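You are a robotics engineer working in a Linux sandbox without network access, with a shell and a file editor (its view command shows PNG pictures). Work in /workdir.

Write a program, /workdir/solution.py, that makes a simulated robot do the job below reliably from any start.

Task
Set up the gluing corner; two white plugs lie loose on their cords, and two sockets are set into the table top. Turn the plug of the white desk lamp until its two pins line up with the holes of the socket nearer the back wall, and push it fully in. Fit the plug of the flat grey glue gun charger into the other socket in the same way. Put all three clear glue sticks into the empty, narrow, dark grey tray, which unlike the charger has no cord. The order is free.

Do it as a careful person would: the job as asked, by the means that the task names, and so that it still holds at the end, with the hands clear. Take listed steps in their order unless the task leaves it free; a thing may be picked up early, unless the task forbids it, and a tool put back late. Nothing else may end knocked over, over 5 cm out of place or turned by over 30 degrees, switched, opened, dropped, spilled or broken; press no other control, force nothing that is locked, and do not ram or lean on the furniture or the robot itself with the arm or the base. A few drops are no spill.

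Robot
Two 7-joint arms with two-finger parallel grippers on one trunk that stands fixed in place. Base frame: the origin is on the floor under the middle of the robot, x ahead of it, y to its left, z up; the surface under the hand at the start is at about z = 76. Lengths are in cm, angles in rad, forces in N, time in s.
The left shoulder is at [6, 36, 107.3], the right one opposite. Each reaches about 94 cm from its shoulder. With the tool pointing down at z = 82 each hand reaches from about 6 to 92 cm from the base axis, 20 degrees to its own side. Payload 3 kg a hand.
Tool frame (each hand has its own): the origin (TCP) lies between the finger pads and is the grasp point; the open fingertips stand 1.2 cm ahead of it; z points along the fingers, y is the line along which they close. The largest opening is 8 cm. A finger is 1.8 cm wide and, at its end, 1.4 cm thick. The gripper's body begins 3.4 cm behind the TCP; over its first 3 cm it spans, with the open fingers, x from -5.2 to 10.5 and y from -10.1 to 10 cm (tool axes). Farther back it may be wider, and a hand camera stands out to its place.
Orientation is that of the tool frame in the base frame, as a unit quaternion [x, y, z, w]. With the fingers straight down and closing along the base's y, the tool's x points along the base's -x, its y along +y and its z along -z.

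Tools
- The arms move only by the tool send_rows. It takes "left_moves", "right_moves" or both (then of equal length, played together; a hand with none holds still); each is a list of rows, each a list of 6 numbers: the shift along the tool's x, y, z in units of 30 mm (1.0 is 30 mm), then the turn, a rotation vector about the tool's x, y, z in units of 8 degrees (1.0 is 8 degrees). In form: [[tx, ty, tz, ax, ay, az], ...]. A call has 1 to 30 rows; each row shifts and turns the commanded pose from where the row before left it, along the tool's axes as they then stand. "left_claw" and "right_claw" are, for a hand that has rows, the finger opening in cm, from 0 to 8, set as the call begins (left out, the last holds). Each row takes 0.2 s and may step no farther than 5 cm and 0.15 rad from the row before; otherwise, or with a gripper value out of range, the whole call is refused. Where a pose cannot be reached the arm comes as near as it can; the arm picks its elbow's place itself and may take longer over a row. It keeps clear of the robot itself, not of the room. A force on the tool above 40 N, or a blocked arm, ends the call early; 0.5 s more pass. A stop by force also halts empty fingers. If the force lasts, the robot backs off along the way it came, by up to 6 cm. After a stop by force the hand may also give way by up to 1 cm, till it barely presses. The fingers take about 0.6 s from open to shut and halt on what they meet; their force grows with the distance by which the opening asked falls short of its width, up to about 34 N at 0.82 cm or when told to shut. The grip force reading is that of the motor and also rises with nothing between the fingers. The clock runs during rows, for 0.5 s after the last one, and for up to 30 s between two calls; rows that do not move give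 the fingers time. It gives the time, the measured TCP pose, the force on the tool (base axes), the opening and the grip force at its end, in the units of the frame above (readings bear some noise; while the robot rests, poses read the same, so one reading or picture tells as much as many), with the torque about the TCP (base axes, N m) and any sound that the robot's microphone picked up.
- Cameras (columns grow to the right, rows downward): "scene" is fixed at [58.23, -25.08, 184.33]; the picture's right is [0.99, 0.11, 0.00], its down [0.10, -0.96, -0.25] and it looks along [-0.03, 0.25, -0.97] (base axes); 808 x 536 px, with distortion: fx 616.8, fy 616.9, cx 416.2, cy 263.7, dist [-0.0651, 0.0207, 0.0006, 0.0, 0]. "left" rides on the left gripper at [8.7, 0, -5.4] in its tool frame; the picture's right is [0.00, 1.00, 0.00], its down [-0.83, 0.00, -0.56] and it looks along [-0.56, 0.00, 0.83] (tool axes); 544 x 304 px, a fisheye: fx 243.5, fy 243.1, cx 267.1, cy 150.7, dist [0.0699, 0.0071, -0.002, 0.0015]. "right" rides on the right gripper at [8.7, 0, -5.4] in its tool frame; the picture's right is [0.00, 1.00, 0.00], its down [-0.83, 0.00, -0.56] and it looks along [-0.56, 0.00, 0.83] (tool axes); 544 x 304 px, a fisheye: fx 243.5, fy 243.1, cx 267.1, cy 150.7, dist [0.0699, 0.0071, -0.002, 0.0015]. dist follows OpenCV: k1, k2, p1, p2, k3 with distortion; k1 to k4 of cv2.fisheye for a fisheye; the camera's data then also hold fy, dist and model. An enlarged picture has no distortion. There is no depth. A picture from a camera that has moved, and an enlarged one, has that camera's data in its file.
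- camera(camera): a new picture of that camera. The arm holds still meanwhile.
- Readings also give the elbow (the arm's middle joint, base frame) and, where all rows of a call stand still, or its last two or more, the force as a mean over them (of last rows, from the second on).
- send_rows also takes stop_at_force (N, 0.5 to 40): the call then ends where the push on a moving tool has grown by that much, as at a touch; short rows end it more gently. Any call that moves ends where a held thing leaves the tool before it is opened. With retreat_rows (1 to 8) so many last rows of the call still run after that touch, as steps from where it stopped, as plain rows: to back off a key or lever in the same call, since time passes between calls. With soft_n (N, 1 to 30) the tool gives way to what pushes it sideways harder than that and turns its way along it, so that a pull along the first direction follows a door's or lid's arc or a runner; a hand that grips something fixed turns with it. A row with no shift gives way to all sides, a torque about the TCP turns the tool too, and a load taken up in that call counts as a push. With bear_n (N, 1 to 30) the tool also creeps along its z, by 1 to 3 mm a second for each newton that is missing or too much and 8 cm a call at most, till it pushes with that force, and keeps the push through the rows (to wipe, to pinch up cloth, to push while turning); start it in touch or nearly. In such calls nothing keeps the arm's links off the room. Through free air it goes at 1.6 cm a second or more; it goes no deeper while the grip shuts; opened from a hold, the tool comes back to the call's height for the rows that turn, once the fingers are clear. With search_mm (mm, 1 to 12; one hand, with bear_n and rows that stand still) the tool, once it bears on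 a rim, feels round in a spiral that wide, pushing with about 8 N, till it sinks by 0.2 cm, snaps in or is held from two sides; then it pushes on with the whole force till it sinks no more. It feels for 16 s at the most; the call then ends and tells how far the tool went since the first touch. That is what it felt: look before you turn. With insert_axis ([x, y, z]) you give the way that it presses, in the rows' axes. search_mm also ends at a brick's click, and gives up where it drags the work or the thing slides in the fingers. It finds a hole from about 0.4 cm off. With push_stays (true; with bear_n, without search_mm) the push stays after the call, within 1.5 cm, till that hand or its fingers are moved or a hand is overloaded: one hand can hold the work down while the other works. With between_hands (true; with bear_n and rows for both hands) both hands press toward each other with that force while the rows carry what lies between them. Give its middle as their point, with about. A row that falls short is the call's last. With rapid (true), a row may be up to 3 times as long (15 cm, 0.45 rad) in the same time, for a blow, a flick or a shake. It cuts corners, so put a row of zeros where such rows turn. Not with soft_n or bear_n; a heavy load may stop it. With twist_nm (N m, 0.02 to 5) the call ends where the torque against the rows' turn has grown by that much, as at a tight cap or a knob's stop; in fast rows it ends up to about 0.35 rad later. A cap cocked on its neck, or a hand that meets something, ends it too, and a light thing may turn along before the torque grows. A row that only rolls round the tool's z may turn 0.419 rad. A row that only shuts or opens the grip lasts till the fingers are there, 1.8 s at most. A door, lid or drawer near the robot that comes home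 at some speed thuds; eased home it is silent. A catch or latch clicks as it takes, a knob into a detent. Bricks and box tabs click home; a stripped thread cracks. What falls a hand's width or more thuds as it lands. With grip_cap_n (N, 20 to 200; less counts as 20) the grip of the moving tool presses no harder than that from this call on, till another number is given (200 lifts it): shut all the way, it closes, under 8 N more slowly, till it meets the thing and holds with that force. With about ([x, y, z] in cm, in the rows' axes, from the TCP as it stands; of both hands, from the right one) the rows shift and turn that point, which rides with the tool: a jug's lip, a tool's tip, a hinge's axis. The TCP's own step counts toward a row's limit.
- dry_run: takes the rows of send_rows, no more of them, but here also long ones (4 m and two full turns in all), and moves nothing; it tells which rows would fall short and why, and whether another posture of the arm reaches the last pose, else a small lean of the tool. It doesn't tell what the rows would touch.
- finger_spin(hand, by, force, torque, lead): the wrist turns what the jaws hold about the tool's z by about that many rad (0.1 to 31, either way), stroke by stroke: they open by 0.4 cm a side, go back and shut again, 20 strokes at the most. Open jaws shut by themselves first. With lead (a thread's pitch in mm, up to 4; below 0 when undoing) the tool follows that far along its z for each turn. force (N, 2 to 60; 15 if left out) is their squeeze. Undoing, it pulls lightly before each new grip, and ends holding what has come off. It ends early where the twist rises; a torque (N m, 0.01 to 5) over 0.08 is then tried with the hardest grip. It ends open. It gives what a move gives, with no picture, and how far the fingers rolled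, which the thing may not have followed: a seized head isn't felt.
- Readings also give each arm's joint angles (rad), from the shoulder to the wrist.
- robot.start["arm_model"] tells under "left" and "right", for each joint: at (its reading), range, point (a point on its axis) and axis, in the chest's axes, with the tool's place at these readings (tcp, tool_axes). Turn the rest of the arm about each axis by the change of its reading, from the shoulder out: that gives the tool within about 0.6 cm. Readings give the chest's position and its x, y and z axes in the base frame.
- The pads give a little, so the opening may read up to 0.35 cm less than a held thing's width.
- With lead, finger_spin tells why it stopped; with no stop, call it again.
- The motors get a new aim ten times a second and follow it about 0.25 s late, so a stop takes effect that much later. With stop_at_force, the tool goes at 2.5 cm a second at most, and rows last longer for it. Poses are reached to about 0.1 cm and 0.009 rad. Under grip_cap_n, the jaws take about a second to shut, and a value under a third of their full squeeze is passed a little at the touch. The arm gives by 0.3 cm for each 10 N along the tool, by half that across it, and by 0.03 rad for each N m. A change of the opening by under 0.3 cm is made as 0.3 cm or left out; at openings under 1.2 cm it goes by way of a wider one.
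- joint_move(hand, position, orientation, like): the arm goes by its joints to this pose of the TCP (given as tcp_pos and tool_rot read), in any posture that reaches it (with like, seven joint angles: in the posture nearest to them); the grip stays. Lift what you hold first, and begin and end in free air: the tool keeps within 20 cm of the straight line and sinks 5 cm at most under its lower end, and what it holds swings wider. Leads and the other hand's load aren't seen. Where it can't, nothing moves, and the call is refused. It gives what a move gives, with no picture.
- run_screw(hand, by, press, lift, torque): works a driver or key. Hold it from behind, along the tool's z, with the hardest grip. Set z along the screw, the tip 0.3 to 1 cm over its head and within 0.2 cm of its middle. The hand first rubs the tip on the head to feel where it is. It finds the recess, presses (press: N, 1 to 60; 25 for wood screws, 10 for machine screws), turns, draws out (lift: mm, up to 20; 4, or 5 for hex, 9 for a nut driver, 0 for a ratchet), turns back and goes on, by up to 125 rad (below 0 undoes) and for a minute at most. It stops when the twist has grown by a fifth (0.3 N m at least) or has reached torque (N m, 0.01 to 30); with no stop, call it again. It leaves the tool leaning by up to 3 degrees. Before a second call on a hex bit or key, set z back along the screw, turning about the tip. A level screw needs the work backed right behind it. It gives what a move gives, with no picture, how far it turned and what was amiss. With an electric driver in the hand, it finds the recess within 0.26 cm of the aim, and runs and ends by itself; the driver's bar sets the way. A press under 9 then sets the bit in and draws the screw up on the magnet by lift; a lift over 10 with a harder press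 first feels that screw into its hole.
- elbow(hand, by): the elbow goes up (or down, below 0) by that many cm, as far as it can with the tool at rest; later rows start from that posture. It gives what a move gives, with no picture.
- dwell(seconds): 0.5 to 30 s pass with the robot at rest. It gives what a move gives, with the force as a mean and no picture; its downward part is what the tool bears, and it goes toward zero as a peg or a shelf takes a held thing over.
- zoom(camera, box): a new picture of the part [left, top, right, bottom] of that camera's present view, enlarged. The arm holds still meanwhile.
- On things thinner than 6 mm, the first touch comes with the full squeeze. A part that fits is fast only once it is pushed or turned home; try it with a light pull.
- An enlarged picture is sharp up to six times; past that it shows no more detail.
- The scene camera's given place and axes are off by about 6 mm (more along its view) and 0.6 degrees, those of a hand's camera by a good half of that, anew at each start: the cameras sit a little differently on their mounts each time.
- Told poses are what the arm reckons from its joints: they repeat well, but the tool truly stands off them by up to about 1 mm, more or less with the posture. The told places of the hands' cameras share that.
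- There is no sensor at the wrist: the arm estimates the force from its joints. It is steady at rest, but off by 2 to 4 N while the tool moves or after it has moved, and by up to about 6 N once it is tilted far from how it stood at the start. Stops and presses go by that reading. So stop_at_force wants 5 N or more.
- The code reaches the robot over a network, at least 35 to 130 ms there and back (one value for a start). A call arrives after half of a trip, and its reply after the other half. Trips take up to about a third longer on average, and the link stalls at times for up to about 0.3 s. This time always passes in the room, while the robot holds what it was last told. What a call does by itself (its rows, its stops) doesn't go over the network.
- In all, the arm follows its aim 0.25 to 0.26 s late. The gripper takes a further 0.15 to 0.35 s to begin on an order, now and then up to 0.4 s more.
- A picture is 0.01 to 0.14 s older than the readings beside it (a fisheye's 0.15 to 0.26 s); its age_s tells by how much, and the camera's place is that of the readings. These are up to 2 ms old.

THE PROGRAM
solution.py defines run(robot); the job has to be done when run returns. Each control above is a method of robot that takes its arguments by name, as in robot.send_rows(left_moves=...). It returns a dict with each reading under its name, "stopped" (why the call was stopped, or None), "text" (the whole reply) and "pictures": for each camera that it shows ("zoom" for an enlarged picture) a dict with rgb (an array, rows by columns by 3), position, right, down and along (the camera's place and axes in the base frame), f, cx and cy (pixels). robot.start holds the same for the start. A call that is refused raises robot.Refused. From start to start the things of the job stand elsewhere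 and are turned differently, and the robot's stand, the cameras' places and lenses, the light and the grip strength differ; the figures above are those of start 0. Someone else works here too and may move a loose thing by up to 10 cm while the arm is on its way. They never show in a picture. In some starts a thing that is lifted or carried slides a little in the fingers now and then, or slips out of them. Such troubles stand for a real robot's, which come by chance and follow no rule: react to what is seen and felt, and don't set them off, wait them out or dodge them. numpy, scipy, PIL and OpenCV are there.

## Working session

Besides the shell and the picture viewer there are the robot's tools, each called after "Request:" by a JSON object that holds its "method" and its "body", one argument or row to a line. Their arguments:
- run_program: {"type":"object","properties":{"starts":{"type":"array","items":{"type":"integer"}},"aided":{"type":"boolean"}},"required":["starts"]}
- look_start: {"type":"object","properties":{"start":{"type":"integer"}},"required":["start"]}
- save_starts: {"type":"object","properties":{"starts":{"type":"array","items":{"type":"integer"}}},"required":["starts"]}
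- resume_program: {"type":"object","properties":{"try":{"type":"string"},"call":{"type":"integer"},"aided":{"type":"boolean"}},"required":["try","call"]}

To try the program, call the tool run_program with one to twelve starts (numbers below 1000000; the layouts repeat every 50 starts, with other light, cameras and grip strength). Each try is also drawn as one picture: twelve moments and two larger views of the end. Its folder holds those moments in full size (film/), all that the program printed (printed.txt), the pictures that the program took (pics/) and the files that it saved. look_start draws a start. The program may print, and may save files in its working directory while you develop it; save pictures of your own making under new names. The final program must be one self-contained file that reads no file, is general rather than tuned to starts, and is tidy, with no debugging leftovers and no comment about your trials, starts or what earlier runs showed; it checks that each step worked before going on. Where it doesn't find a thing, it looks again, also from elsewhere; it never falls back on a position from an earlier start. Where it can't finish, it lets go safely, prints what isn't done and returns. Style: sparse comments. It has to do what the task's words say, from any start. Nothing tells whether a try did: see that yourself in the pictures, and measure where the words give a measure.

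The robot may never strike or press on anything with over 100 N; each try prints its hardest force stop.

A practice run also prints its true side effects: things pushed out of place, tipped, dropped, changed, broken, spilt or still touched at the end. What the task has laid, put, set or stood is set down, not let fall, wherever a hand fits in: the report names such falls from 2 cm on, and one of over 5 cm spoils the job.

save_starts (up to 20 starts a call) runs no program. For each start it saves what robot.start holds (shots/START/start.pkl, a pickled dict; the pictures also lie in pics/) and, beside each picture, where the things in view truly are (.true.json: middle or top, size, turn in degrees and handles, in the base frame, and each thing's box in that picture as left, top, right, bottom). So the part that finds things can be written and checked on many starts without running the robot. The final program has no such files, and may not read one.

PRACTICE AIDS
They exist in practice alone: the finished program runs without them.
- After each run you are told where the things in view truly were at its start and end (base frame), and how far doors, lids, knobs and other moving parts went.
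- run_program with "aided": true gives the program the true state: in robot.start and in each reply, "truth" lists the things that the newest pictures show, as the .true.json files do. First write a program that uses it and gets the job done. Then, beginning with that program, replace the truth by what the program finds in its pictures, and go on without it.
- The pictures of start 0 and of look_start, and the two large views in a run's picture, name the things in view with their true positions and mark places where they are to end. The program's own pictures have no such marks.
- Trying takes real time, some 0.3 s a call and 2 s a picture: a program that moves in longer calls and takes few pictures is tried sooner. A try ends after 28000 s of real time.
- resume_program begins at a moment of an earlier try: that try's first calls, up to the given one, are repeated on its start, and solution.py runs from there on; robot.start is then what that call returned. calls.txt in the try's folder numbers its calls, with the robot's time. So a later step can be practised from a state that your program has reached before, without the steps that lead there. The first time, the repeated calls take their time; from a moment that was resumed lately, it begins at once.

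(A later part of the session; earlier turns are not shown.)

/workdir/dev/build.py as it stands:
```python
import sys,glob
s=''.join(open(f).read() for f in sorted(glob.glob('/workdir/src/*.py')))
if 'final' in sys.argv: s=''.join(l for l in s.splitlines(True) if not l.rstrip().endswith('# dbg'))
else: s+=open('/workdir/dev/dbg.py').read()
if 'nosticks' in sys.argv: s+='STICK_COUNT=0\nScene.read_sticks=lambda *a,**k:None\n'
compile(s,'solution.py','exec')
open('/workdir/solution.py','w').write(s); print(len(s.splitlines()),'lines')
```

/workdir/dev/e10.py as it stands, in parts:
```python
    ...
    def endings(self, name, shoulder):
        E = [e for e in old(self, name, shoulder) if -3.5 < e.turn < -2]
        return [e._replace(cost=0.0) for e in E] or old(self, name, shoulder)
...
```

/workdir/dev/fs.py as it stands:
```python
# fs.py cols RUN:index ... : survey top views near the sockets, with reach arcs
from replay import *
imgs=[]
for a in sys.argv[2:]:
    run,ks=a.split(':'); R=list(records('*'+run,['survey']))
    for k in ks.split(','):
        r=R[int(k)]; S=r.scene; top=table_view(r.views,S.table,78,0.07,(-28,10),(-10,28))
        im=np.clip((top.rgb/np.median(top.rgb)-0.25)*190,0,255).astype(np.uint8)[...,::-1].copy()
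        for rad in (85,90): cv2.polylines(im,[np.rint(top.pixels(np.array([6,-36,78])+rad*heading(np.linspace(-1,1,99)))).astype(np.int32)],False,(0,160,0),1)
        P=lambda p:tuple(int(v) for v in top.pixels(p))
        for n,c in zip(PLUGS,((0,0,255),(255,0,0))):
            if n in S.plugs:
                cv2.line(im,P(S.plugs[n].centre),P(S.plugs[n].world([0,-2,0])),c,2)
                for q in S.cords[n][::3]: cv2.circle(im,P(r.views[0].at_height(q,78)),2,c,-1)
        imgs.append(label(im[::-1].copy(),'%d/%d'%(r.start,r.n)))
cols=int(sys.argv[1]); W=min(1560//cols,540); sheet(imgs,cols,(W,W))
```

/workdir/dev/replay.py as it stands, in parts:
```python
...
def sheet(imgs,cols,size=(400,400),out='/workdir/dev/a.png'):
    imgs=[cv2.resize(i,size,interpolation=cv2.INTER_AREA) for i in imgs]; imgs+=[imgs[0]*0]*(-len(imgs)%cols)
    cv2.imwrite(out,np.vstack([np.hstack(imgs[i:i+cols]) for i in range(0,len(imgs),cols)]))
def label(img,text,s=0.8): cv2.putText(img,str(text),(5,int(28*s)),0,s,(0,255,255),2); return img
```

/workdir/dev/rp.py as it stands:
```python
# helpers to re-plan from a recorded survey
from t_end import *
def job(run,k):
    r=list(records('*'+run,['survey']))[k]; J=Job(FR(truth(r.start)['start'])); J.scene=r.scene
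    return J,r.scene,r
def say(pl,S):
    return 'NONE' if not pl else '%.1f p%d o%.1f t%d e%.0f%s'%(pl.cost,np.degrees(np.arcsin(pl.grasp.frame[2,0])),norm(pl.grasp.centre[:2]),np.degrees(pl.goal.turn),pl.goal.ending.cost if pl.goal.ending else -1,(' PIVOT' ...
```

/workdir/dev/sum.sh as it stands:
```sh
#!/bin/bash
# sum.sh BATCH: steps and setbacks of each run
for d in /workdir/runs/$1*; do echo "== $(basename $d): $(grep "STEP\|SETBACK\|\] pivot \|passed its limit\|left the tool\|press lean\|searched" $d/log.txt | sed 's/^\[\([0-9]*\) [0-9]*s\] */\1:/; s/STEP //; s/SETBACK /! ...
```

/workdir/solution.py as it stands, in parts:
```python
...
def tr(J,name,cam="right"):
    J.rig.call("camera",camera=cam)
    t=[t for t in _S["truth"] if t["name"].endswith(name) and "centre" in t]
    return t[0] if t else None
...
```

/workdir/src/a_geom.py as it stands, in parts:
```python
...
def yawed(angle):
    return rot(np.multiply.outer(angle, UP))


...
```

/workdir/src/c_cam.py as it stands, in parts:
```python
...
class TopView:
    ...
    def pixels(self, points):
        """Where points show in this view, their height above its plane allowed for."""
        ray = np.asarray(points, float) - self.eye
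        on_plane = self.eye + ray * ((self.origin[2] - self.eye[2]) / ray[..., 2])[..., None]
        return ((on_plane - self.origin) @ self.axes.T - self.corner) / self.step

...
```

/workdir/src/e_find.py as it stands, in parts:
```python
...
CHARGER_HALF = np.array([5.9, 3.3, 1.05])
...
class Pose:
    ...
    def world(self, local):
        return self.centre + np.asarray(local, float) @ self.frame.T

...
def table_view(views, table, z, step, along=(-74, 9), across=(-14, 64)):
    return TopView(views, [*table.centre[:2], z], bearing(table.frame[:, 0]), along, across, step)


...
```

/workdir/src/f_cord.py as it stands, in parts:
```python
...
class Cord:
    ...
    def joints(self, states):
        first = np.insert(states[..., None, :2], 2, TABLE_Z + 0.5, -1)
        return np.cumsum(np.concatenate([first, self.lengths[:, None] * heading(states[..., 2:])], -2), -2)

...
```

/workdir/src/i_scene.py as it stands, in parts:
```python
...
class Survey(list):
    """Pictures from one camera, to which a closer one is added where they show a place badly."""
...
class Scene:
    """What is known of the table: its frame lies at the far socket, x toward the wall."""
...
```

```bash
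cd /workdir && python3 dev/build.py nosticks
```

```text
2579 lines
```

Request:
{"method": "run_program", "body": {
  "starts": [359,368,399,382,356,370,388,391,393],
  "aided": true
}}

```text
start 359: the program ran to its end; ended at 371 s after 221 calls; force stops 0; side effects: none; picture: runs/041_start359/film.png
truly, at the start (base frame, cm): glue gun charger plug middle [50.3, -7.0, 78.1], turned -146.0 degrees; socket middle [73.8, -31.9, 75.8], turned -129.0 degrees; craft lamp plug middle [96.1, -38.9, 78.1], turned 124.0 degrees; socket middle [88.9, -44.1, 75.8], turned -129.0 degrees; hot glue stick middle [69.6, 40.6, 76.3], turned -97.0 degrees; glue stick tray top [65.6, 5.6, 76.2], turned -51.0 degrees; hot glue stick middle [41.8, 6.8, 76.3], turned -132.0 degrees; hot glue stick middle [62.0, 23.2, 76.3], turned -5.0 degrees; glue gun charger middle [54.0, -21.0, 77.0], turned 107.0 degrees; glue stick tray middle [65.6, 5.6, 76.9], turned -51.0 degrees; glue gun charger cord middle [48.9, -7.4, 76.9]; polishing cloth middle [49.2, -58.6, 88.3], its own corners [[47.5, -40.3, 88.3], [31.5, -59.5, 88.3], [50.7, -75.9, 88.3], [66.7, -56.7, 88.4]], 100% lying open; silver spray paint middle [73.3, -61.1, 95.8], turned -129.0 degrees; spray paint button middle [73.3, -61.1, 104.4], slid to -0.0 (shut 0.0, open 0.2); silicone glue mat middle [87.8, 11.5, 76.1], turned -127.0 degrees; glue gun switch middle [87.4, 43.9, 89.1], slid to 0.0 (shut 0.0, open 0.7)
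truly, at the end (base frame, cm): glue gun charger plug middle [73.7, -31.9, 77.2], turned -129.0 degrees; socket middle [73.8, -31.9, 75.8], turned -129.0 degrees; craft lamp plug middle [88.9, -44.1, 77.2], turned 51.0 degrees; socket middle [88.9, -44.1, 75.8], turned -129.0 degrees; hot glue stick middle [69.6, 40.6, 76.3], turned -97.0 degrees; glue stick tray top [65.6, 5.6, 76.2], turned -51.0 degrees; hot glue stick middle [41.8, 6.8, 76.3], turned -132.0 degrees; hot glue stick middle [62.0, 23.2, 76.3], turned -5.0 degrees; polishing cloth middle [49.2, -58.6, 88.3], its own corners [[47.5, -40.3, 88.3], [31.5, -59.5, 88.3], [50.7, -75.9, 88.3], [66.7, -56.7, 88.4]], 100% lying open; spray bottle middle [63.7, -71.4, 101.5], turned -129.0 degrees; spray paint button middle [73.3, -61.1, 104.4], slid to -0.0 (shut 0.0, open 0.2); silver spray paint middle [73.3, -61.1, 95.8], turned -129.0 degrees; thread spool middle [52.3, -85.9, 98.6], turned 31.0 degrees; top craft chest drawer middle [38.9, -74.5, 74.9], slid to 0.0 (shut 0.0, open 34.3); second left findings cabinet drawer middle [54.6, -87.7, 105.5], slid to 0.0 (shut 0.0, open 12.5); thread spool middle [52.3, -85.9, 91.3], turned -129.0 degrees
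truly, parts that move: spray paint button slides from 0 (shut) to 2 (open) mm: -0 at the start, -0 to -0 on the way, -0 at the end; glue gun switch slides from 0 (shut) to 7 (open) mm: 0 at the start, 0 to 0 on the way, 0 at the end; top craft chest drawer slides from 0 (shut) to 343 (open) mm: 0 at the start, 0 to 0 on the way, 0 at the end; lamp key slides from 0 (shut) to 2 (open) mm: -0 at the start, -0 to -0 on the way, -0 at the end; second left findings cabinet drawer slides from 0 (shut) to 125 (open) mm: 0 at the start, 0 to 0 on the way, 0 at the end
Setback (charger): the plug is not where it was
Setback (charger): the plug does not go fully in

start 368: the program ran to its end; ended at 240 s after 133 calls; force stops 1, the hardest at 65 N; side effects: none; picture: runs/041_start368/film.png
truly, at the start (base frame, cm): glue gun charger plug middle [84.7, -25.9, 78.1], turned 154.0 degrees; socket middle [72.7, -25.3, 75.8], turned -132.0 degrees; craft lamp plug middle [80.2, -10.6, 78.1], turned 43.0 degrees; socket middle [87.3, -38.3, 75.8], turned -132.0 degrees; hot glue stick middle [60.5, 19.8, 76.3], turned 35.0 degrees; glue stick tray top [64.9, 10.9, 76.2], turned 72.0 degrees; hot glue stick middle [50.4, 5.7, 76.3], turned -71.0 degrees; hot glue stick middle [61.3, 31.6, 76.3], turned -16.0 degrees; glue stick tray middle [64.9, 10.9, 76.9], turned 72.0 degrees; polishing cloth middle [46.9, -50.7, 88.3], its own corners [[46.1, -32.4, 88.3], [29.1, -50.7, 88.3], [47.5, -68.1, 88.3], [64.4, -49.7, 88.4]], 100% lying open; spray paint button middle [70.8, -54.5, 104.4], slid to -0.0 (shut 0.0, open 0.2); glue gun charger middle [71.4, -14.6, 77.0], turned -30.0 degrees; silver spray paint middle [70.8, -54.5, 95.8], turned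 -132.0 degrees; spray bottle trigger middle [63.2, -61.5, 110.5], turned to -0.0 degrees (shut 0.0, open 20.0); silicone glue mat middle [89.0, 17.3, 76.1], turned -129.0 degrees; spray bottle middle [60.7, -64.2, 101.5], turned -132.0 degrees
truly, at the end (base frame, cm): glue gun charger plug middle [72.8, -25.3, 77.2], turned 48.0 degrees; socket middle [72.7, -25.3, 75.8], turned -132.0 degrees; craft lamp plug middle [87.3, -38.3, 77.2], turned 48.0 degrees; socket middle [87.3, -38.3, 75.8], turned -132.0 degrees; hot glue stick middle [60.5, 19.8, 76.3], turned 35.0 degrees; glue stick tray top [64.9, 10.9, 76.2], turned 72.0 degrees; hot glue stick middle [50.4, 5.7, 76.3], turned -71.0 degrees; hot glue stick middle [61.3, 31.6, 76.3], turned -16.0 degrees; polishing cloth middle [46.9, -50.7, 88.3], its own corners [[46.1, -32.4, 88.3], [29.1, -50.7, 88.3], [47.5, -68.1, 88.3], [64.4, -49.7, 88.4]], 100% lying open; spray bottle trigger middle [63.2, -61.5, 110.5], turned to -0.0 degrees (shut 0.0, open 20.0); spray bottle middle [60.7, -64.2, 101.5], turned -132.0 degrees; acrylic ice crystal middle [48.5, -78.1, 104.5], turned -168.0 degrees; spray paint button middle [70.8, -54.5, 104.4], slid to -0.0 (shut 0.0, open 0.2); thread spool middle [48.6, -78.1, 98.6], turned 28.0 degrees; silver spray paint middle [70.8, -54.5, 95.8], turned -132.0 degrees; second left findings cabinet drawer middle [50.7, -80.0, 105.5], slid to 0.0 (shut 0.0, open 12.5)
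truly, parts that move: spray paint button slides from 0 (shut) to 2 (open) mm: -0 at the start, -0 to -0 on the way, -0 at the end; spray bottle trigger turns from 0 (shut) to 20 (open) degrees: -0 at the start, -0 to -0 on the way, -0 at the end; third left findings cabinet drawer slides from 0 (shut) to 125 (open) mm: 0 at the start, 0 to 0 on the way, 0 at the end; top craft chest drawer slides from 0 (shut) to 343 (open) mm: 0 at the start, 0 to 0 on the way, 0 at the end; bottom left findings cabinet drawer slides from 0 (shut) to 125 (open) mm: 0 at the start, 0 to 0 on the way, 0 at the end; lamp key slides from 0 (shut) to 2 (open) mm: -0 at the start, -0 to -0 on the way, -0 at the end; second left findings cabinet drawer slides from 0 (shut) to 125 (open) mm: 0 at the start, 0 to 0 on the way, 0 at the end

start 399: the program ran to its end; ended at 172 s after 107 calls; force stops 0; side effects: none; picture: runs/041_start399/film.png
truly, at the start (base frame, cm): glue gun charger plug middle [71.0, -11.3, 78.1], turned 175.0 degrees; socket middle [75.9, -18.6, 75.8], turned -86.0 degrees; craft lamp plug middle [76.8, 3.4, 78.0], turned -83.0 degrees; socket middle [95.4, -17.3, 75.8], turned -86.0 degrees; hot glue stick middle [42.0, 2.8, 76.3], turned 12.0 degrees; glue stick tray top [28.6, 16.1, 76.2], turned -93.0 degrees; hot glue stick middle [52.2, -20.8, 76.3], turned 21.0 degrees; hot glue stick middle [44.7, 12.8, 76.3], turned 66.0 degrees; lamp arm middle [83.7, 28.7, 117.2], turned to -60.0 degrees (shut -60.0, open 60.0); glue gun charger cord middle [67.0, -7.0, 79.1]; silicone glue mat middle [56.9, 22.9, 76.1], turned -84.0 degrees; glue gun charger middle [61.8, -1.4, 77.0], turned -86.0 degrees; plain butterfly candle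 holder middle [86.0, 27.2, 81.4], turned -94.0 degrees; polishing cloth middle [75.9, -54.8, 88.3], its own corners [[62.3, -42.5, 88.3], [63.4, -67.5, 88.3], [88.7, -66.5, 88.3], [87.5, -41.6, 88.4]], 100% lying open; spray paint button middle [95.3, -40.4, 104.4], slid to -0.0 (shut 0.0, open 0.2); lamp key middle [86.0, 7.1, 78.0], slid to -0.0 (shut 0.0, open 0.2)
truly, at the end (base frame, cm): glue gun charger plug middle [75.9, -18.5, 77.2], turned -86.0 degrees; socket middle [75.9, -18.6, 75.8], turned -86.0 degrees; craft lamp plug middle [95.4, -17.3, 77.2], turned 94.0 degrees; socket middle [95.4, -17.3, 75.8], turned -86.0 degrees; hot glue stick middle [42.0, 2.8, 76.3], turned 12.0 degrees; glue stick tray top [28.6, 16.1, 76.2], turned -93.0 degrees; hot glue stick middle [52.2, -20.8, 76.3], turned 21.0 degrees; hot glue stick middle [44.7, 12.8, 76.3], turned 66.0 degrees; glue gun switch middle [34.7, 46.5, 89.1], slid to 0.0 (shut 0.0, open 0.7); cordless glue gun middle [34.9, 42.8, 82.4], turned -86.0 degrees; jewelled butterfly candle holder middle [55.9, 57.6, 77.8], turned 158.0 degrees; three-stone rhinestone strip middle [48.2, 62.1, 76.1], turned -140.0 degrees; four-stone rhinestone strip middle [51.3, 63.1, 76.1], turned 109.0 degrees; four-stone rhinestone strip middle [51.8, 63.4, 76.1], turned 107.0 degrees; four-stone rhinestone strip middle [52.3, 63.6, 76.1], turned 106.0 degrees; four-stone rhinestone strip middle [50.6, 65.0, 76.1], turned 109.0 degrees
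truly, parts that move: lamp arm turns from -60 (shut) to 60 (open) degrees: -60 at the start, -60 to -60 on the way, -60 at the end; spray paint button slides from 0 (shut) to 2 (open) mm: -0 at the start, -0 to -0 on the way, -0 at the end; lamp key slides from 0 (shut) to 2 (open) mm: -0 at the start, -0 to -0 on the way, -0 at the end; glue gun switch slides from 0 (shut) to 7 (open) mm: 0 at the start, 0 to 0 on the way, 0 at the end

start 382: the program ran to its end; ended at 480 s after 248 calls; force stops 0; side effects: none; picture: runs/041_start382/film.png
truly, at the start (base frame, cm): glue gun charger plug middle [84.4, -9.8, 78.1], turned 56.0 degrees; socket middle [73.9, -15.4, 75.8], turned -92.0 degrees; craft lamp plug middle [97.4, -6.0, 78.1], turned -68.0 degrees; socket middle [93.4, -16.0, 75.8], turned -92.0 degrees; hot glue stick middle [40.2, 8.0, 76.3], turned 5.0 degrees; glue stick tray top [29.7, 20.7, 76.2], turned -110.0 degrees; hot glue stick middle [46.2, -6.8, 76.3], turned -5.0 degrees; hot glue stick middle [38.9, 24.9, 76.3], turned -92.0 degrees; silicone glue mat middle [58.8, 27.6, 76.1], turned -89.0 degrees; glue stick tray middle [29.7, 20.7, 76.9], turned -110.0 degrees; glue gun switch middle [38.8, 53.1, 89.1], slid to 0.0 (shut 0.0, open 0.7); cordless glue gun middle [38.7, 49.3, 82.4], turned -92.0 degrees; glue gun charger middle [72.9, -1.7, 77.0], turned -36.0 degrees; glue gun charger cord middle [84.4, -10.6, 77.2]; silver spray paint middle [91.3, -38.9, 95.8], turned -92.0 degrees; polishing cloth middle [70.6, -51.5, 88.3], its own corners [[58.2, -38.1, 88.3], [57.1, -63.0, 88.3], [82.3, -64.4, 88.3], [83.4, -39.5, 88.4]], 100% lying open
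truly, at the end (base frame, cm): glue gun charger plug middle [73.9, -15.4, 77.2], turned -91.0 degrees; socket middle [73.9, -15.4, 75.8], turned -92.0 degrees; craft lamp plug middle [80.9, -14.5, 77.8], turned -98.0 degrees; socket middle [93.4, -16.0, 75.8], turned -92.0 degrees; hot glue stick middle [40.2, 8.0, 76.3], turned 5.0 degrees; glue stick tray top [29.7, 20.7, 76.2], turned -110.0 degrees; hot glue stick middle [46.2, -6.8, 76.3], turned -5.0 degrees; hot glue stick middle [38.9, 24.9, 76.3], turned -92.0 degrees; glue gun switch middle [38.8, 53.1, 89.1], slid to 0.0 (shut 0.0, open 0.7); cordless glue gun middle [38.7, 49.3, 82.4], turned -92.0 degrees; jewelled butterfly candle holder middle [61.0, 62.2, 77.8], turned 152.0 degrees; three-stone rhinestone strip middle [53.7, 67.4, 76.1], turned -145.0 degrees; four-stone rhinestone strip middle [56.9, 68.1, 76.1], turned 104.0 degrees; four-stone rhinestone strip middle [57.4, 68.3, 76.1], turned 102.0 degrees; four-stone rhinestone strip middle [57.9, 68.5, 76.1], turned 101.0 degrees; four-stone rhinestone strip middle [56.3, 70.1, 76.1], turned 104.0 degrees
truly, parts that move: glue gun switch slides from 0 (shut) to 7 (open) mm: 0 at the start, 0 to 0 on the way, 0 at the end; lamp arm turns from -60 (shut) to 60 (open) degrees: -60 at the start, -60 to -60 on the way, -60 at the end; lamp key slides from 0 (shut) to 2 (open) mm: -0 at the start, -0 to -0 on the way, -0 at the end; glue gun trigger slides from 0 (shut) to 8 (open) mm: -0 at the start, -0 to -0 on the way, -0 at the end
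Setback (lamp): the cord cannot be reached
Setback (lamp): the plug is not where it was
Setback (lamp): the plug is not where it was
Setback (lamp): the plug is not where it was
Setback (lamp): the plug is not where it was
Setback (lamp): the plug is not where it was
Not done: the lamp's plug is not in its socket

start 356: the program ran to its end; ended at 407 s after 219 calls; force stops 0; side effects: none; picture: runs/041_start356/film.png
truly, at the start (base frame, cm): glue gun charger plug middle [79.1, -17.3, 78.1], turned 24.0 degrees; socket middle [75.4, -27.5, 75.8], turned -130.0 degrees; craft lamp plug middle [86.2, -32.2, 77.8], turned 141.0 degrees; socket middle [90.3, -40.0, 75.8], turned -130.0 degrees; hot glue stick middle [65.7, 36.4, 76.3], turned -117.0 degrees; glue stick tray top [61.9, 8.4, 76.2], turned -120.0 degrees; hot glue stick middle [65.8, -3.7, 76.3], turned -127.0 degrees; hot glue stick middle [52.7, 19.0, 76.3], turned 93.0 degrees; glue stick tray middle [61.9, 8.4, 76.9], turned -120.0 degrees; polishing cloth middle [50.3, -53.6, 88.3], its own corners [[48.9, -35.4, 88.3], [32.5, -54.2, 88.3], [51.4, -71.0, 88.3], [67.8, -52.1, 88.4]], 100% lying open; silver spray paint middle [74.3, -56.6, 95.8], turned -130.0 degrees; spray paint button middle [74.3, -56.6, 104.4], slid to -0.0 (shut 0.0, open 0.2); spray bottle trigger middle [66.9, -63.9, 110.5], turned to -0.0 degrees (shut 0.0, open 20.0); glue gun charger cord middle [85.1, -25.7, 78.4]; spray bottle middle [64.5, -66.7, 101.5], turned -130.0 degrees; silicone glue mat middle [90.3, 15.6, 76.1], turned -128.0 degrees
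truly, at the end (base frame, cm): glue gun charger plug middle [75.3, -27.4, 77.2], turned 50.0 degrees; socket middle [75.4, -27.5, 75.8], turned -130.0 degrees; craft lamp plug middle [87.4, -34.1, 77.9], turned 136.0 degrees; socket middle [90.3, -40.0, 75.8], turned -130.0 degrees; hot glue stick middle [65.7, 36.4, 76.3], turned -117.0 degrees; glue stick tray top [61.9, 8.4, 76.2], turned -120.0 degrees; hot glue stick middle [65.8, -3.7, 76.3], turned -127.0 degrees; hot glue stick middle [52.7, 19.0, 76.3], turned 93.0 degrees; polishing cloth middle [50.3, -53.6, 88.3], its own corners [[48.9, -35.4, 88.3], [32.5, -54.2, 88.3], [51.4, -71.0, 88.3], [67.8, -52.1, 88.4]], 100% lying open; spray bottle trigger middle [66.9, -63.9, 110.5], turned to -0.0 degrees (shut 0.0, open 20.0); spray bottle middle [64.5, -66.7, 101.5], turned -130.0 degrees; spray paint button middle [74.3, -56.6, 104.4], slid to -0.0 (shut 0.0, open 0.2); thread spool middle [52.9, -81.0, 98.6], turned 30.0 degrees; silver spray paint middle [74.3, -56.6, 95.8], turned -130.0 degrees; top craft chest drawer middle [39.7, -69.3, 74.9], slid to 0.0 (shut 0.0, open 34.3); second left findings cabinet drawer middle [55.0, -82.8, 105.5], slid to 0.0 (shut 0.0, open 12.5)
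truly, parts that move: spray paint button slides from 0 (shut) to 2 (open) mm: -0 at the start, -0 to -0 on the way, -0 at the end; spray bottle trigger turns from 0 (shut) to 20 (open) degrees: -0 at the start, -0 to -0 on the way, -0 at the end; top craft chest drawer slides from 0 (shut) to 343 (open) mm: 0 at the start, 0 to 0 on the way, 0 at the end; second left findings cabinet drawer slides from 0 (shut) to 125 (open) mm: 0 at the start, 0 to 0 on the way, 0 at the end; top left findings cabinet drawer slides from 0 (shut) to 125 (open) mm: 0 at the start, 0 to 0 on the way, 0 at the end; lamp key slides from 0 (shut) to 2 (open) mm: -0 at the start, -0 to -0 on the way, -0 at the end; glue gun switch slides from 0 (shut) to 7 (open) mm: 0 at the start, 0 to 0 on the way, 0 at the end; glue gun trigger slides from 0 (shut) to 8 (open) mm: -0 at the start, -0 to -0 on the way, -0 at the end
Setback (lamp): the plug is not squarely in the fingers
Setback (lamp): the plug is not where it was
Setback (lamp): the plug is not where it was
Setback (lamp): the plug is not where it was
Setback (lamp): the plug is not where it was
Setback (lamp): the plug is not where it was
Not done: the lamp's plug is not in its socket

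start 370: the program ran to its end; ended at 1405 s after 816 calls; force stops 0; side effects: none; picture: runs/041_start370/film.png
truly, at the start (base frame, cm): glue gun charger plug middle [74.7, -17.0, 78.1], turned 30.0 degrees; socket middle [75.3, -24.3, 75.8], turned -89.0 degrees; craft lamp plug middle [86.9, -20.6, 78.1], turned -155.0 degrees; socket middle [94.7, -23.8, 75.8], turned -89.0 degrees; hot glue stick middle [35.9, 9.2, 76.3], turned -68.0 degrees; glue stick tray top [43.8, -4.8, 76.2], turned -13.0 degrees; hot glue stick middle [40.5, -28.1, 76.3], turned 18.0 degrees; hot glue stick middle [43.8, 8.1, 76.3], turned 93.0 degrees; lamp arm middle [85.0, 22.6, 117.2], turned to -60.0 degrees (shut -60.0, open 60.0); silicone glue mat middle [58.0, 17.9, 76.1], turned -86.0 degrees; plain butterfly candle holder middle [87.2, 21.0, 81.4], turned -97.0 degrees; glue stick tray middle [43.8, -4.8, 76.9], turned -13.0 degrees; glue gun trigger middle [36.8, 40.5, 83.6], slid to -0.0 (shut 0.0, open 0.8); glue gun charger cord middle [82.1, -20.2, 77.7]; short candle glass middle [81.8, 40.4, 79.2], turned -89.0 degrees; polishing cloth middle [73.7, -60.5, 88.3], its own corners [[60.6, -47.7, 88.3], [60.8, -72.6, 88.3], [86.0, -72.7, 88.3], [85.9, -47.8, 88.4]], 100% lying open
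truly, at the end (base frame, cm): glue gun charger plug middle [94.8, -23.8, 77.2], turned -89.0 degrees; socket middle [75.3, -24.3, 75.8], turned -89.0 degrees; craft lamp plug middle [75.2, -24.3, 77.8], turned 91.0 degrees; socket middle [94.7, -23.8, 75.8], turned -89.0 degrees; hot glue stick middle [35.9, 9.2, 76.3], turned -68.0 degrees; glue stick tray top [43.8, -4.8, 76.2], turned -13.0 degrees; hot glue stick middle [40.5, -28.1, 76.3], turned 18.0 degrees; hot glue stick middle [43.8, 8.1, 76.3], turned 93.0 degrees; craft lamp cord middle [76.6, -18.8, 77.2]; glue gun charger cord middle [88.7, -19.4, 77.3]; craft lamp middle [84.2, -3.4, 95.9], turned -127.0 degrees; glue gun trigger middle [36.8, 40.5, 83.6], slid to -0.0 (shut 0.0, open 0.8); glue gun charger middle [96.1, -10.0, 77.0], turned -156.0 degrees; cordless glue gun middle [36.8, 38.7, 82.4], turned -89.0 degrees; lamp key middle [80.4, -0.5, 78.0], slid to -0.0 (shut 0.0, open 0.2); silver spray paint middle [93.8, -46.9, 95.8], turned -89.0 degrees
truly, parts that move: lamp arm turns from -60 (shut) to 60 (open) degrees: -60 at the start, -60 to -60 on the way, -60 at the end; glue gun trigger slides from 0 (shut) to 8 (open) mm: -0 at the start, -0 to -0 on the way, -0 at the end; spray paint button slides from 0 (shut) to 2 (open) mm: -0 at the start, -0 to -0 on the way, -0 at the end; lamp key slides from 0 (shut) to 2 (open) mm: -0 at the start, -0 to -0 on the way, -0 at the end; glue gun switch slides from 0 (shut) to 7 (open) mm: 0 at the start, 0 to 0 on the way, 0 at the end
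Setback (charger): there is no clear way for the arm
Setback (lamp): the pins do not find the holes
Setback (charger): the plug does not go fully in
Setback (charger): the plug does not go fully in
Not done: the lamp's plug is not in its socket
Not done: the charger's plug is not in its socket

start 388: the program ran to its end; ended at 475 s after 233 calls; force stops 0; side effects: none; picture: runs/041_start388/film.png
truly, at the start (base frame, cm): glue gun charger plug middle [84.0, -14.4, 78.1], turned 97.0 degrees; socket middle [74.7, -25.7, 75.8], turned -129.0 degrees; craft lamp plug middle [86.9, -6.8, 78.1], turned 37.0 degrees; socket middle [90.0, -37.9, 75.8], turned -129.0 degrees; hot glue stick middle [65.7, 24.1, 76.3], turned -175.0 degrees; glue stick tray top [62.8, 9.6, 76.2], turned 51.0 degrees; hot glue stick middle [52.7, -11.5, 76.3], turned 10.0 degrees; hot glue stick middle [53.5, 28.9, 76.3], turned -158.0 degrees; glue stick tray middle [62.8, 9.6, 76.9], turned 51.0 degrees; polishing cloth middle [50.3, -52.5, 88.3], its own corners [[48.5, -34.3, 88.3], [32.6, -53.5, 88.3], [51.9, -69.8, 88.3], [67.8, -50.6, 88.4]], 100% lying open; silver spray paint middle [74.4, -54.9, 95.8], turned -129.0 degrees; spray paint button middle [74.4, -54.9, 104.4], slid to -0.0 (shut 0.0, open 0.2); silicone glue mat middle [88.5, 17.8, 76.1], turned -126.0 degrees; spray bottle trigger middle [67.2, -62.4, 110.5], turned to -0.0 degrees (shut 0.0, open 20.0); spray bottle middle [64.9, -65.2, 101.5], turned -129.0 degrees
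truly, at the end (base frame, cm): glue gun charger plug middle [74.7, -25.7, 77.2], turned -129.0 degrees; socket middle [74.7, -25.7, 75.8], turned -129.0 degrees; craft lamp plug middle [90.0, -37.8, 77.2], turned 52.0 degrees; socket middle [90.0, -37.9, 75.8], turned -129.0 degrees; hot glue stick middle [65.7, 24.1, 76.3], turned -175.0 degrees; glue stick tray top [62.8, 9.6, 76.2], turned 51.0 degrees; hot glue stick middle [52.7, -11.5, 76.3], turned 10.0 degrees; hot glue stick middle [53.5, 28.9, 76.3], turned -158.0 degrees; polishing cloth middle [50.3, -52.5, 88.3], its own corners [[48.5, -34.3, 88.3], [32.6, -53.5, 88.3], [51.9, -69.8, 88.3], [67.8, -50.6, 88.4]], 100% lying open; spray bottle trigger middle [67.2, -62.4, 110.5], turned to -0.0 degrees (shut 0.0, open 20.0); spray paint button middle [74.4, -54.9, 104.4], slid to -0.0 (shut 0.0, open 0.2); spray bottle middle [64.9, -65.2, 101.5], turned -129.0 degrees; silver spray paint middle [74.4, -54.9, 95.8], turned -129.0 degrees
truly, parts that move: spray paint button slides from 0 (shut) to 2 (open) mm: -0 at the start, -0 to -0 on the way, -0 at the end; spray bottle trigger turns from 0 (shut) to 20 (open) degrees: -0 at the start, -0 to -0 on the way, -0 at the end; top craft chest drawer slides from 0 (shut) to 343 (open) mm: 0 at the start, 0 to 0 on the way, 0 at the end; third left findings cabinet drawer slides from 0 (shut) to 125 (open) mm: 0 at the start, 0 to 0 on the way, 0 at the end; bottom left findings cabinet drawer slides from 0 (shut) to 125 (open) mm: 0 at the start, 0 to 0 on the way, 0 at the end; lamp key slides from 0 (shut) to 2 (open) mm: -0 at the start, -0 to -0 on the way, -0 at the end; glue gun switch slides from 0 (shut) to 7 (open) mm: 0 at the start, 0 to 0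 on the way, 0 at the end; glue gun trigger slides from 0 (shut) to 8 (open) mm: -0 at the start, -0 to -0 on the way, -0 at the end
Setback (lamp): the plug is not squarely in the fingers
Setback (lamp): the plug is not squarely in the fingers
Setback (lamp): the plug is not squarely in the fingers
Setback (lamp): the thing slipped or was held back

start 391: the program ran to its end; ended at 716 s after 435 calls; force stops 4, the hardest at 69 N; side effects: none; picture: runs/041_start391/film.png
truly, at the start (base frame, cm): glue gun charger plug middle [37.6, -17.0, 78.1], turned 144.0 degrees; socket middle [67.8, -34.1, 75.8], turned -129.0 degrees; craft lamp plug middle [79.6, -38.2, 78.1], turned -125.0 degrees; socket middle [83.0, -46.2, 75.8], turned -129.0 degrees; hot glue stick middle [62.2, 11.4, 76.3], turned -85.0 degrees; glue stick tray top [55.7, -1.5, 76.2], turned 100.0 degrees; hot glue stick middle [42.1, -11.5, 76.3], turned 113.0 degrees; hot glue stick middle [59.0, 23.5, 76.3], turned 54.0 degrees; spray paint button middle [67.5, -63.3, 104.4], slid to -0.0 (shut 0.0, open 0.2); glue gun charger middle [54.5, -22.4, 77.0], turned 153.0 degrees; silver spray paint middle [67.5, -63.3, 95.8], turned -129.0 degrees; glue stick tray middle [55.7, -1.5, 76.9], turned 100.0 degrees; polishing cloth middle [43.4, -60.8, 88.3], its own corners [[41.5, -42.6, 88.3], [25.6, -61.9, 88.3], [44.9, -78.1, 88.3], [60.8, -58.9, 88.4]], 100% lying open; spray bottle trigger middle [60.2, -70.7, 110.5], turned to -0.0 degrees (shut 0.0, open 20.0); glue gun charger cord middle [42.7, -16.8, 77.1]; craft lamp cord middle [81.6, -34.4, 76.8]
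truly, at the end (base frame, cm): glue gun charger plug middle [67.8, -34.0, 77.7], turned -129.0 degrees; socket middle [67.8, -34.1, 75.8], turned -129.0 degrees; craft lamp plug middle [83.0, -46.2, 77.2], turned -129.0 degrees; socket middle [83.0, -46.2, 75.8], turned -129.0 degrees; hot glue stick middle [62.2, 11.4, 76.3], turned -85.0 degrees; glue stick tray top [55.7, -1.5, 76.2], turned 100.0 degrees; hot glue stick middle [42.1, -11.5, 76.3], turned 113.0 degrees; hot glue stick middle [59.0, 23.5, 76.3], turned 54.0 degrees; polishing cloth middle [43.4, -60.8, 88.3], its own corners [[41.5, -42.6, 88.3], [25.6, -61.9, 88.3], [44.9, -78.1, 88.3], [60.8, -58.9, 88.4]], 100% lying open; spray bottle trigger middle [60.2, -70.7, 110.5], turned to -0.0 degrees (shut 0.0, open 20.0); spray paint button middle [67.5, -63.3, 104.4], slid to -0.0 (shut 0.0, open 0.2); spray bottle middle [57.9, -73.6, 101.5], turned -129.0 degrees; silver spray paint middle [67.5, -63.3, 95.8], turned -129.0 degrees; glue gun charger middle [55.9, -31.7, 77.4], turned -37.0 degrees; glue gun charger cord middle [65.0, -34.2, 77.7]; acrylic ice crystal middle [46.5, -88.2, 104.5], turned -164.0 degrees
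truly, parts that move: spray paint button slides from 0 (shut) to 2 (open) mm: -0 at the start, -0 to -0 on the way, -0 at the end; spray bottle trigger turns from 0 (shut) to 20 (open) degrees: -0 at the start, -0 to -0 on the way, -0 at the end; top craft chest drawer slides from 0 (shut) to 343 (open) mm: 0 at the start, 0 to 0 on the way, 0 at the end; lamp key slides from 0 (shut) to 2 (open) mm: -0 at the start, -0 to -0 on the way, -0 at the end; second left findings cabinet drawer slides from 0 (shut) to 125 (open) mm: 0 at the start, 0 to 0 on the way, 0 at the end
Setback (charger): the plug stands on its cord
Setback (charger): the plug does not go fully in
Setback (charger): the plug does not go fully in
Setback (charger): the plug stands on its cord
Setback (charger): the plug stands on its cord
Setback (charger): the plug stands on its cord
Not done: the charger's plug is not in its socket

start 393: the program ran to its end; ended at 454 s after 225 calls; force stops 0; side effects: none; picture: runs/041_start393/film.png
truly, at the start (base frame, cm): glue gun charger plug middle [83.9, -17.1, 78.1], turned 15.0 degrees; socket middle [76.0, -23.4, 75.8], turned -96.0 degrees; craft lamp plug middle [79.7, -10.5, 78.1], turned -1.0 degrees; socket middle [95.4, -25.6, 75.8], turned -96.0 degrees; hot glue stick middle [36.6, 29.9, 76.3], turned 62.0 degrees; glue stick tray top [45.1, -3.0, 76.2], turned 14.0 degrees; hot glue stick middle [48.6, -24.3, 76.3], turned 84.0 degrees; hot glue stick middle [33.5, 4.4, 76.3], turned -103.0 degrees; silicone glue mat middle [64.6, 20.7, 76.1], turned -94.0 degrees; glue gun switch middle [46.9, 47.9, 89.1], slid to 0.0 (shut 0.0, open 0.7); cordless glue gun middle [46.4, 44.1, 82.4], turned -96.0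 degrees; lamp arm middle [92.0, 21.7, 117.2], turned to -60.0 degrees (shut -60.0, open 60.0); polishing cloth middle [69.6, -59.1, 88.3], its own corners [[58.3, -44.6, 88.3], [55.1, -69.4, 88.3], [80.1, -72.9, 88.3], [83.3, -48.2, 88.4]], 100% lying open; glue stick tray middle [45.1, -3.0, 76.9], turned 14.0 degrees; spray paint button middle [91.3, -48.3, 104.4], slid to -0.0 (shut 0.0, open 0.2); plain butterfly candle holder middle [94.0, 19.8, 81.4], turned -104.0 degrees
truly, at the end (base frame, cm): glue gun charger plug middle [92.6, -14.9, 77.7], turned 45.0 degrees; socket middle [76.0, -23.4, 75.8], turned -96.0 degrees; craft lamp plug middle [95.4, -25.6, 77.2], turned 84.0 degrees; socket middle [95.4, -25.6, 75.8], turned -96.0 degrees; hot glue stick middle [36.6, 29.9, 76.3], turned 62.0 degrees; glue stick tray top [45.1, -3.0, 76.2], turned 14.0 degrees; hot glue stick middle [48.6, -24.3, 76.3], turned 84.0 degrees; hot glue stick middle [33.5, 4.4, 76.3], turned -103.0 degrees; glue gun switch middle [46.9, 47.9, 89.1], slid to 0.0 (shut 0.0, open 0.7); cordless glue gun middle [46.4, 44.1, 82.4], turned -96.0 degrees; polishing cloth middle [69.6, -59.1, 88.3], its own corners [[58.3, -44.6, 88.3], [55.1, -69.4, 88.3], [80.1, -72.9, 88.3], [83.3, -48.2, 88.4]], 100% lying open; jewelled butterfly candle holder middle [69.7, 55.1, 77.8], turned 148.0 degrees
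truly, parts that move: glue gun switch slides from 0 (shut) to 7 (open) mm: 0 at the start, 0 to 0 on the way, 0 at the end; lamp arm turns from -60 (shut) to 60 (open) degrees: -60 at the start, -60 to -60 on the way, -60 at the end; spray paint button slides from 0 (shut) to 2 (open) mm: -0 at the start, -0 to -0 on the way, -0 at the end; glue gun trigger slides from 0 (shut) to 8 (open) mm: -0 at the start, -0 to -0 on the way, -0 at the end; lamp key slides from 0 (shut) to 2 (open) mm: -0 at the start, -0 to -0 on the way, -0 at the end; spray bottle trigger turns from 0 (shut) to 20 (open) degrees: -0 at the start, -0 to -0 on the way, -0 at the end; top craft chest drawer slides from 0 (shut) to 343 (open) mm: 0 at the start, 0 to 0 on the way, 0 at the end
Setback (charger): the fingers came down on something
Setback (charger): the cord cannot be reached
Setback (charger): the cord cannot be reached
Setback (charger): the cord cannot be reached
Setback (charger): the cord cannot be reached
Setback (charger): the cord cannot be reached
Not done: the charger's plug is not in its socket
```

```bash
cd /workdir && dev/sum.sh 041
```

```text
== 041_start356: 17:charger 53:lamp 58:!the plug is not squarely in the fingers 77:searched (-62 8) False 82:searched (-62 40) False 89:searched (-38 40) False 97:searched (-38 8) True 97:lamp 99:!the plug is not where it was 113:searched (-62 8) False 119:searched (-62 40) False 126:searched (-38 40) True 126:lamp 128:!the plug is not where it was 147:searched (-62 8) False 152:searched (-62 40) False 159:searched (-38 40) False 167:searched (-38 8) True 167:lamp 169:!the plug is not where it was 178:lamp 180:!the plug is not where it was 193:searched (-62 8) False 199:searched (-62 40) False 206:searched (-38 40) True 206:lamp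 209:!the plug is not where it was 
Not done: the lamp's plug is not in its socket
== 041_start359: 16:lamp 56:press 76:charger 78:!the plug is not where it was 86:charger 117:press 150:press 164:!the plug does not go fully in 172:charger 200:press 
== 041_start368: 18:charger 55:lamp 73:lamp 81:pivot 107:press 118:65N 
== 041_start370: 16:charger 58:press 58:!there is no clear way for the arm 66:lamp 74:pivot 81:pivot 88:pivot 95:pivot 102:pivot 109:pivot 116:!the pins do not find the holes 129:charger 158:press 192:press 208:!the plug does not go fully in 216:charger 243:press 279:press 293:!the plug does not go fully in 306:lamp 347:!swapped 347:lamp 372:lamp 397:lamp 422:lamp 447:lamp 473:lamp 498:lamp 523:lamp 548:lamp 573:lamp 598:lamp 623:lamp 648:lamp 673:lamp 698:lamp 723:lamp 748:lamp 773:lamp 798:lamp 
Not done: the lamp's plug is not in its socket
Not done: the charger's plug is not in its socket
== 041_start382: 18:lamp 20:!the cord cannot be reached 30:charger 67:lamp 91:lamp 119:lamp 146:lamp 149:!the plug is not where it was 160:lamp 163:!the plug is not where it was 178:lamp 180:!the plug is not where it was 198:searched (-62 8) False 205:searched (-62 40) False 211:searched (-38 40) False 216:searched (-38 8) True 216:lamp 218:!the plug is not where it was 228:lamp 230:!the plug is not where it was 247:searched (-62 8) True 
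Not done: the lamp's plug is not in its socket
== 041_start388: 16:charger 52:lamp 74:searched (-62 8) False 79:searched (-62 40) True 79:lamp 102:searched (-62 8) True 102:lamp 108:SLIP 108:!the plug is not squarely in the fingers 123:searched (-62 8) True 123:lamp 129:!the plug is not squarely in the fingers 141:lamp 146:!the plug is not squarely in the fingers 162:lamp 171:SLIP 171:!the thing slipped or was held back 181:lamp 210:press 
== 041_start391: 15:lamp 50:charger 78:press 99:!the plug stands on its cord 105:charger 133:press 142:69N 165:press 173:54N 176:!the plug does not go fully in 184:charger 210:48N 213:press 248:press 256:48N 259:!the plug does not go fully in 272:charger 300:press 322:!the plug stands on its cord 328:charger 353:press 373:!the plug stands on its cord 379:charger 407:press 428:!the plug stands on its cord 
Not done: the charger's plug is not in its socket
== 041_start393: 18:charger 25:!the fingers came down on something 36:lamp 44:pivot 73:press 97:charger 101:!the cord cannot be reached 111:charger 113:!the cord cannot be reached 128:charger 158:charger 169:SLIP 188:charger 190:!the cord cannot be reached 200:charger 202:!the cord cannot be reached 212:charger 214:!the cord cannot be reached 
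Not done: the charger's plug is not in its socket
== 041_start399: 17:lamp 25:pivot 47:press 72:charger 
```

```bash
cd /workdir && grep "STEP\|SETBACK\|\] plan\|endings\|strand\|\] tug\|pinch\|\] seat" runs/041_start391/log.txt | head -34 | cut -c1-220; cd dev; python3 fs.py 4 041_start391:0,1,2,4,5,6,7,8
```

```text
[15 10s] STEP lamp
[15 10s] endings 0.39 ((177 27.05 17.75 [-6.50 11.26]) (-183 9.81 9.81 [-3.97 2.14]) (-3 0.39 0.39 [-3.97 2.14]) (357 37.81 37.81 [-3.97 2.14]))
[15 10s] plan right 0.57 grasp [0.00 0.00 0.70] -10.00 skew 0.00 goal [0.00 0.00 1.20] turn -3.28
[17 27s] plan right 0.24 grasp [0.00 0.00 0.70] -10.00 skew 0.00 goal [0.00 0.00 1.20] turn -3.95
[23 35s] seat tilt 0.00 via [nan nan nan]
[50 66s] STEP charger
[50 66s] endings 8.54 ((-93 8.54 8.54 [-37.01 -2.79]) (267 25.17 25.17 [-37.01 -2.79]) (87 17.31 17.31 [-37.01 -2.79]) (-273 48.25 43.42 [-32.00 21.65]))
[50 66s] plan right 0.62 grasp [0.00 0.00 0.70] 10.00 skew 0.00 goal [-19.50 0.00 1.20] turn -92.71
[52 82s] plan right 0.38 grasp [0.00 0.00 0.70] 0.00 skew 0.00 goal [-19.50 0.00 1.20] turn -91.50
[58 92s] seat tilt 0.00 via [nan nan nan]
[99 142s] strand [[-1.95 2.87] [-2.95 3.98] [-2.85 5.39] [-1.93 6.56]]
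[99 142s] SETBACK the plug stands on its cord
[105 142s] STEP charger
[105 142s] endings 5.24 ((-1 14.02 14.02 [-19.72 0.22]) (359 59.91 38.20 [-13.00 11.26]) (179 9.08 9.08 [-19.72 0.22]) (-181 5.24 5.24 [-19.72 0.22]))
[105 142s] plan right 0.76 grasp [0.00 0.00 0.70] 0.00 skew 0.00 goal [-19.50 0.00 1.20] turn -181.11
[107 174s] plan right 0.38 grasp [0.00 0.00 0.70] 0.00 skew 0.00 goal [-19.50 0.00 1.20] turn -179.54
[113 183s] seat tilt 0.00 via [nan nan nan]
[153 236s] strand [[-2.33 -0.42] [-2.09 -1.89] [-2.62 -3.27] [-3.67 -4.35]]
[153 236s] tug [-21.89 2.17 1.60] [-25.62 3.21 1.60] 2.68 180.00 -55.19
[158 259s] pinch -0.20 0.00
[162 263s] pinch -1.00 0.00
[176 280s] SETBACK the plug does not go fully in
[184 286s] STEP charger
[184 286s] endings 7.87 ((179 10.83 7.87 [-19.50 13.00]) (-181 17.04 17.04 [-19.71 0.17]) (-1 14.03 14.03 [-19.71 0.17]) (359 59.79 36.33 [-30.76 6.50]))
[184 286s] plan right 7.06 grasp [0.00 0.00 0.70] -10.00 skew 0.00 goal [-19.50 0.00 1.20] turn 179.45
[186 302s] plan right 6.58 grasp [0.00 0.00 0.70] -10.00 skew 0.00 goal [-19.50 0.00 1.20] turn 180.18
[192 311s] seat tilt 0.00 via [-19.50 13.00 0.00]
[237 374s] strand [[1.05 2.90] [1.25 4.17] [2.67 3.98] [4.13 3.99]]
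[237 374s] tug [-22.86 0.85 1.60] [-11.73 7.93 1.60] 1.15 180.00 -120.75
[242 400s] pinch -0.20 0.64
[245 402s] tugged 0.56
[259 419s] SETBACK the plug does not go fully in
[272 434s] STEP charger
[272 434s] endings 3.60 ((-1 14.05 14.05 [-19.73 0.23]) (359 59.98 59.98 [-19.73 0.23]) (179 3.60 3.60 [-19.73 0.23]) (-181 4.50 4.50 [-19.73 0.23]))
```

View /workdir/dev/a.png

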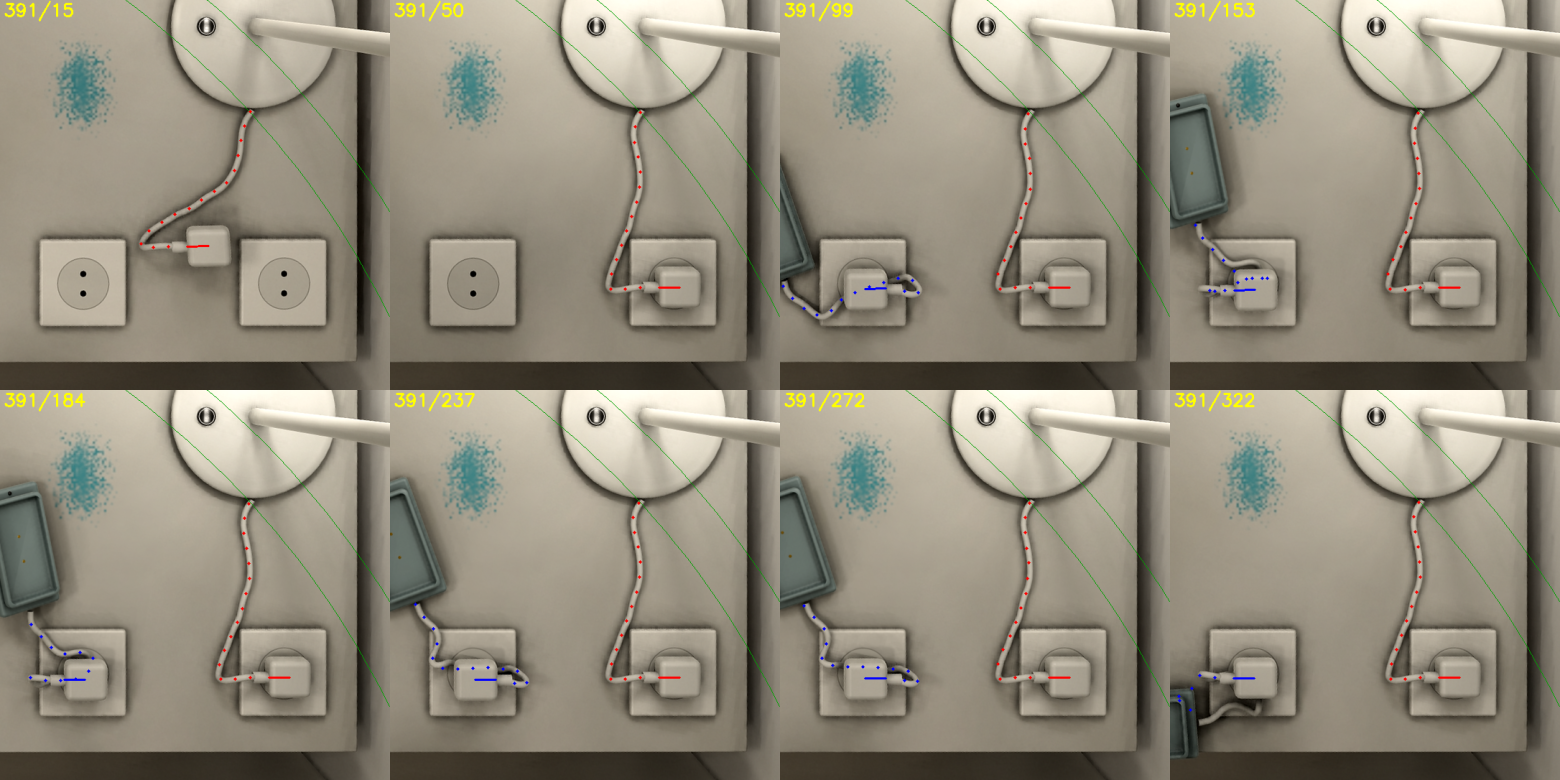

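```bash
cd /workdir/dev && cat fs.py; cat > t6.py <<'E'
from rp import *
def pic(run,k,name,win):
    J,S,r=job(run,k); V=Survey(None,r.views); top=table_view(V,S.table,77.5,0.1,*win)
    P=lambda pts:np.rint(top.pixels(pts)).astype(np.int32)
    En=S.endings(name,J.rig.arms[0].chain.shoulder); C,tr,c=Scene.endings.__globals__['DEBUG']; out=[]
    for w in np.argsort(c.min(1))[:3]:
        im=np.clip((top.rgb/np.median(top.rgb)-0.3)*220,0,255).astype(np.uint8)[...,::-1].copy(); k=c[w].argmin()
        j=C.joints(tr[:,w,k]); cv2.polylines(im,[P(j[-1])],False,(255,0,0),2); cv2.polylines(im,[P(j[0])],False,(0,0,255),1)
        cv2.polylines(im,[P(j[:,-1])],False,(0,160,0),2); f=Pose(j[-1,-1],yawed(tr[-1,w,k,-1]))
        cv2.polylines(im,[P(f.world(CHARGER_HALF*[[1,1,0],[1,-1,0],[-1,-1,0],[-1,1,0]]))],True,(255,0,0),1)
        cv2.polylines(im,[P(j[:,0])],False,(255,0,255),1)
        out.append(label(im[::-1].copy(),'%d: %.1f'%(np.degrees(tr[-1,w,k,2]-tr[0,w,k,2]),c[w,k])))
    return out
if __name__=='__main__':
    sheet(pic(sys.argv[1],int(sys.argv[2]),sys.argv[3],((-62,8),(-16,30))),2,(700,460))
E
python3 t6.py 041_start391 1 charger
```

```text
# fs.py cols RUN:index ... : survey top views near the sockets, with reach arcs
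from replay import *
imgs=[]
for a in sys.argv[2:]:
    run,ks=a.split(':'); R=list(records('*'+run,['survey']))
    for k in ks.split(','):
        r=R[int(k)]; S=r.scene; top=table_view(r.views,S.table,78,0.07,(-28,10),(-10,28))
        im=np.clip((top.rgb/np.median(top.rgb)-0.25)*190,0,255).astype(np.uint8)[...,::-1].copy()
        for rad in (85,90): cv2.polylines(im,[np.rint(top.pixels(np.array([6,-36,78])+rad*heading(np.linspace(-1,1,99)))).astype(np.int32)],False,(0,160,0),1)
        P=lambda p:tuple(int(v) for v in top.pixels(p))
        for n,c in zip(PLUGS,((0,0,255),(255,0,0))):
            if n in S.plugs:
                cv2.line(im,P(S.plugs[n].centre),P(S.plugs[n].world([0,-2,0])),c,2)
                for q in S.cords[n][::3]: cv2.circle(im,P(r.views[0].at_height(q,78)),2,c,-1)
        imgs.append(label(im[::-1].copy(),'%d/%d'%(r.start,r.n)))
cols=int(sys.argv[1]); W=min(1560//cols,540); sheet(imgs,cols,(W,W))
```

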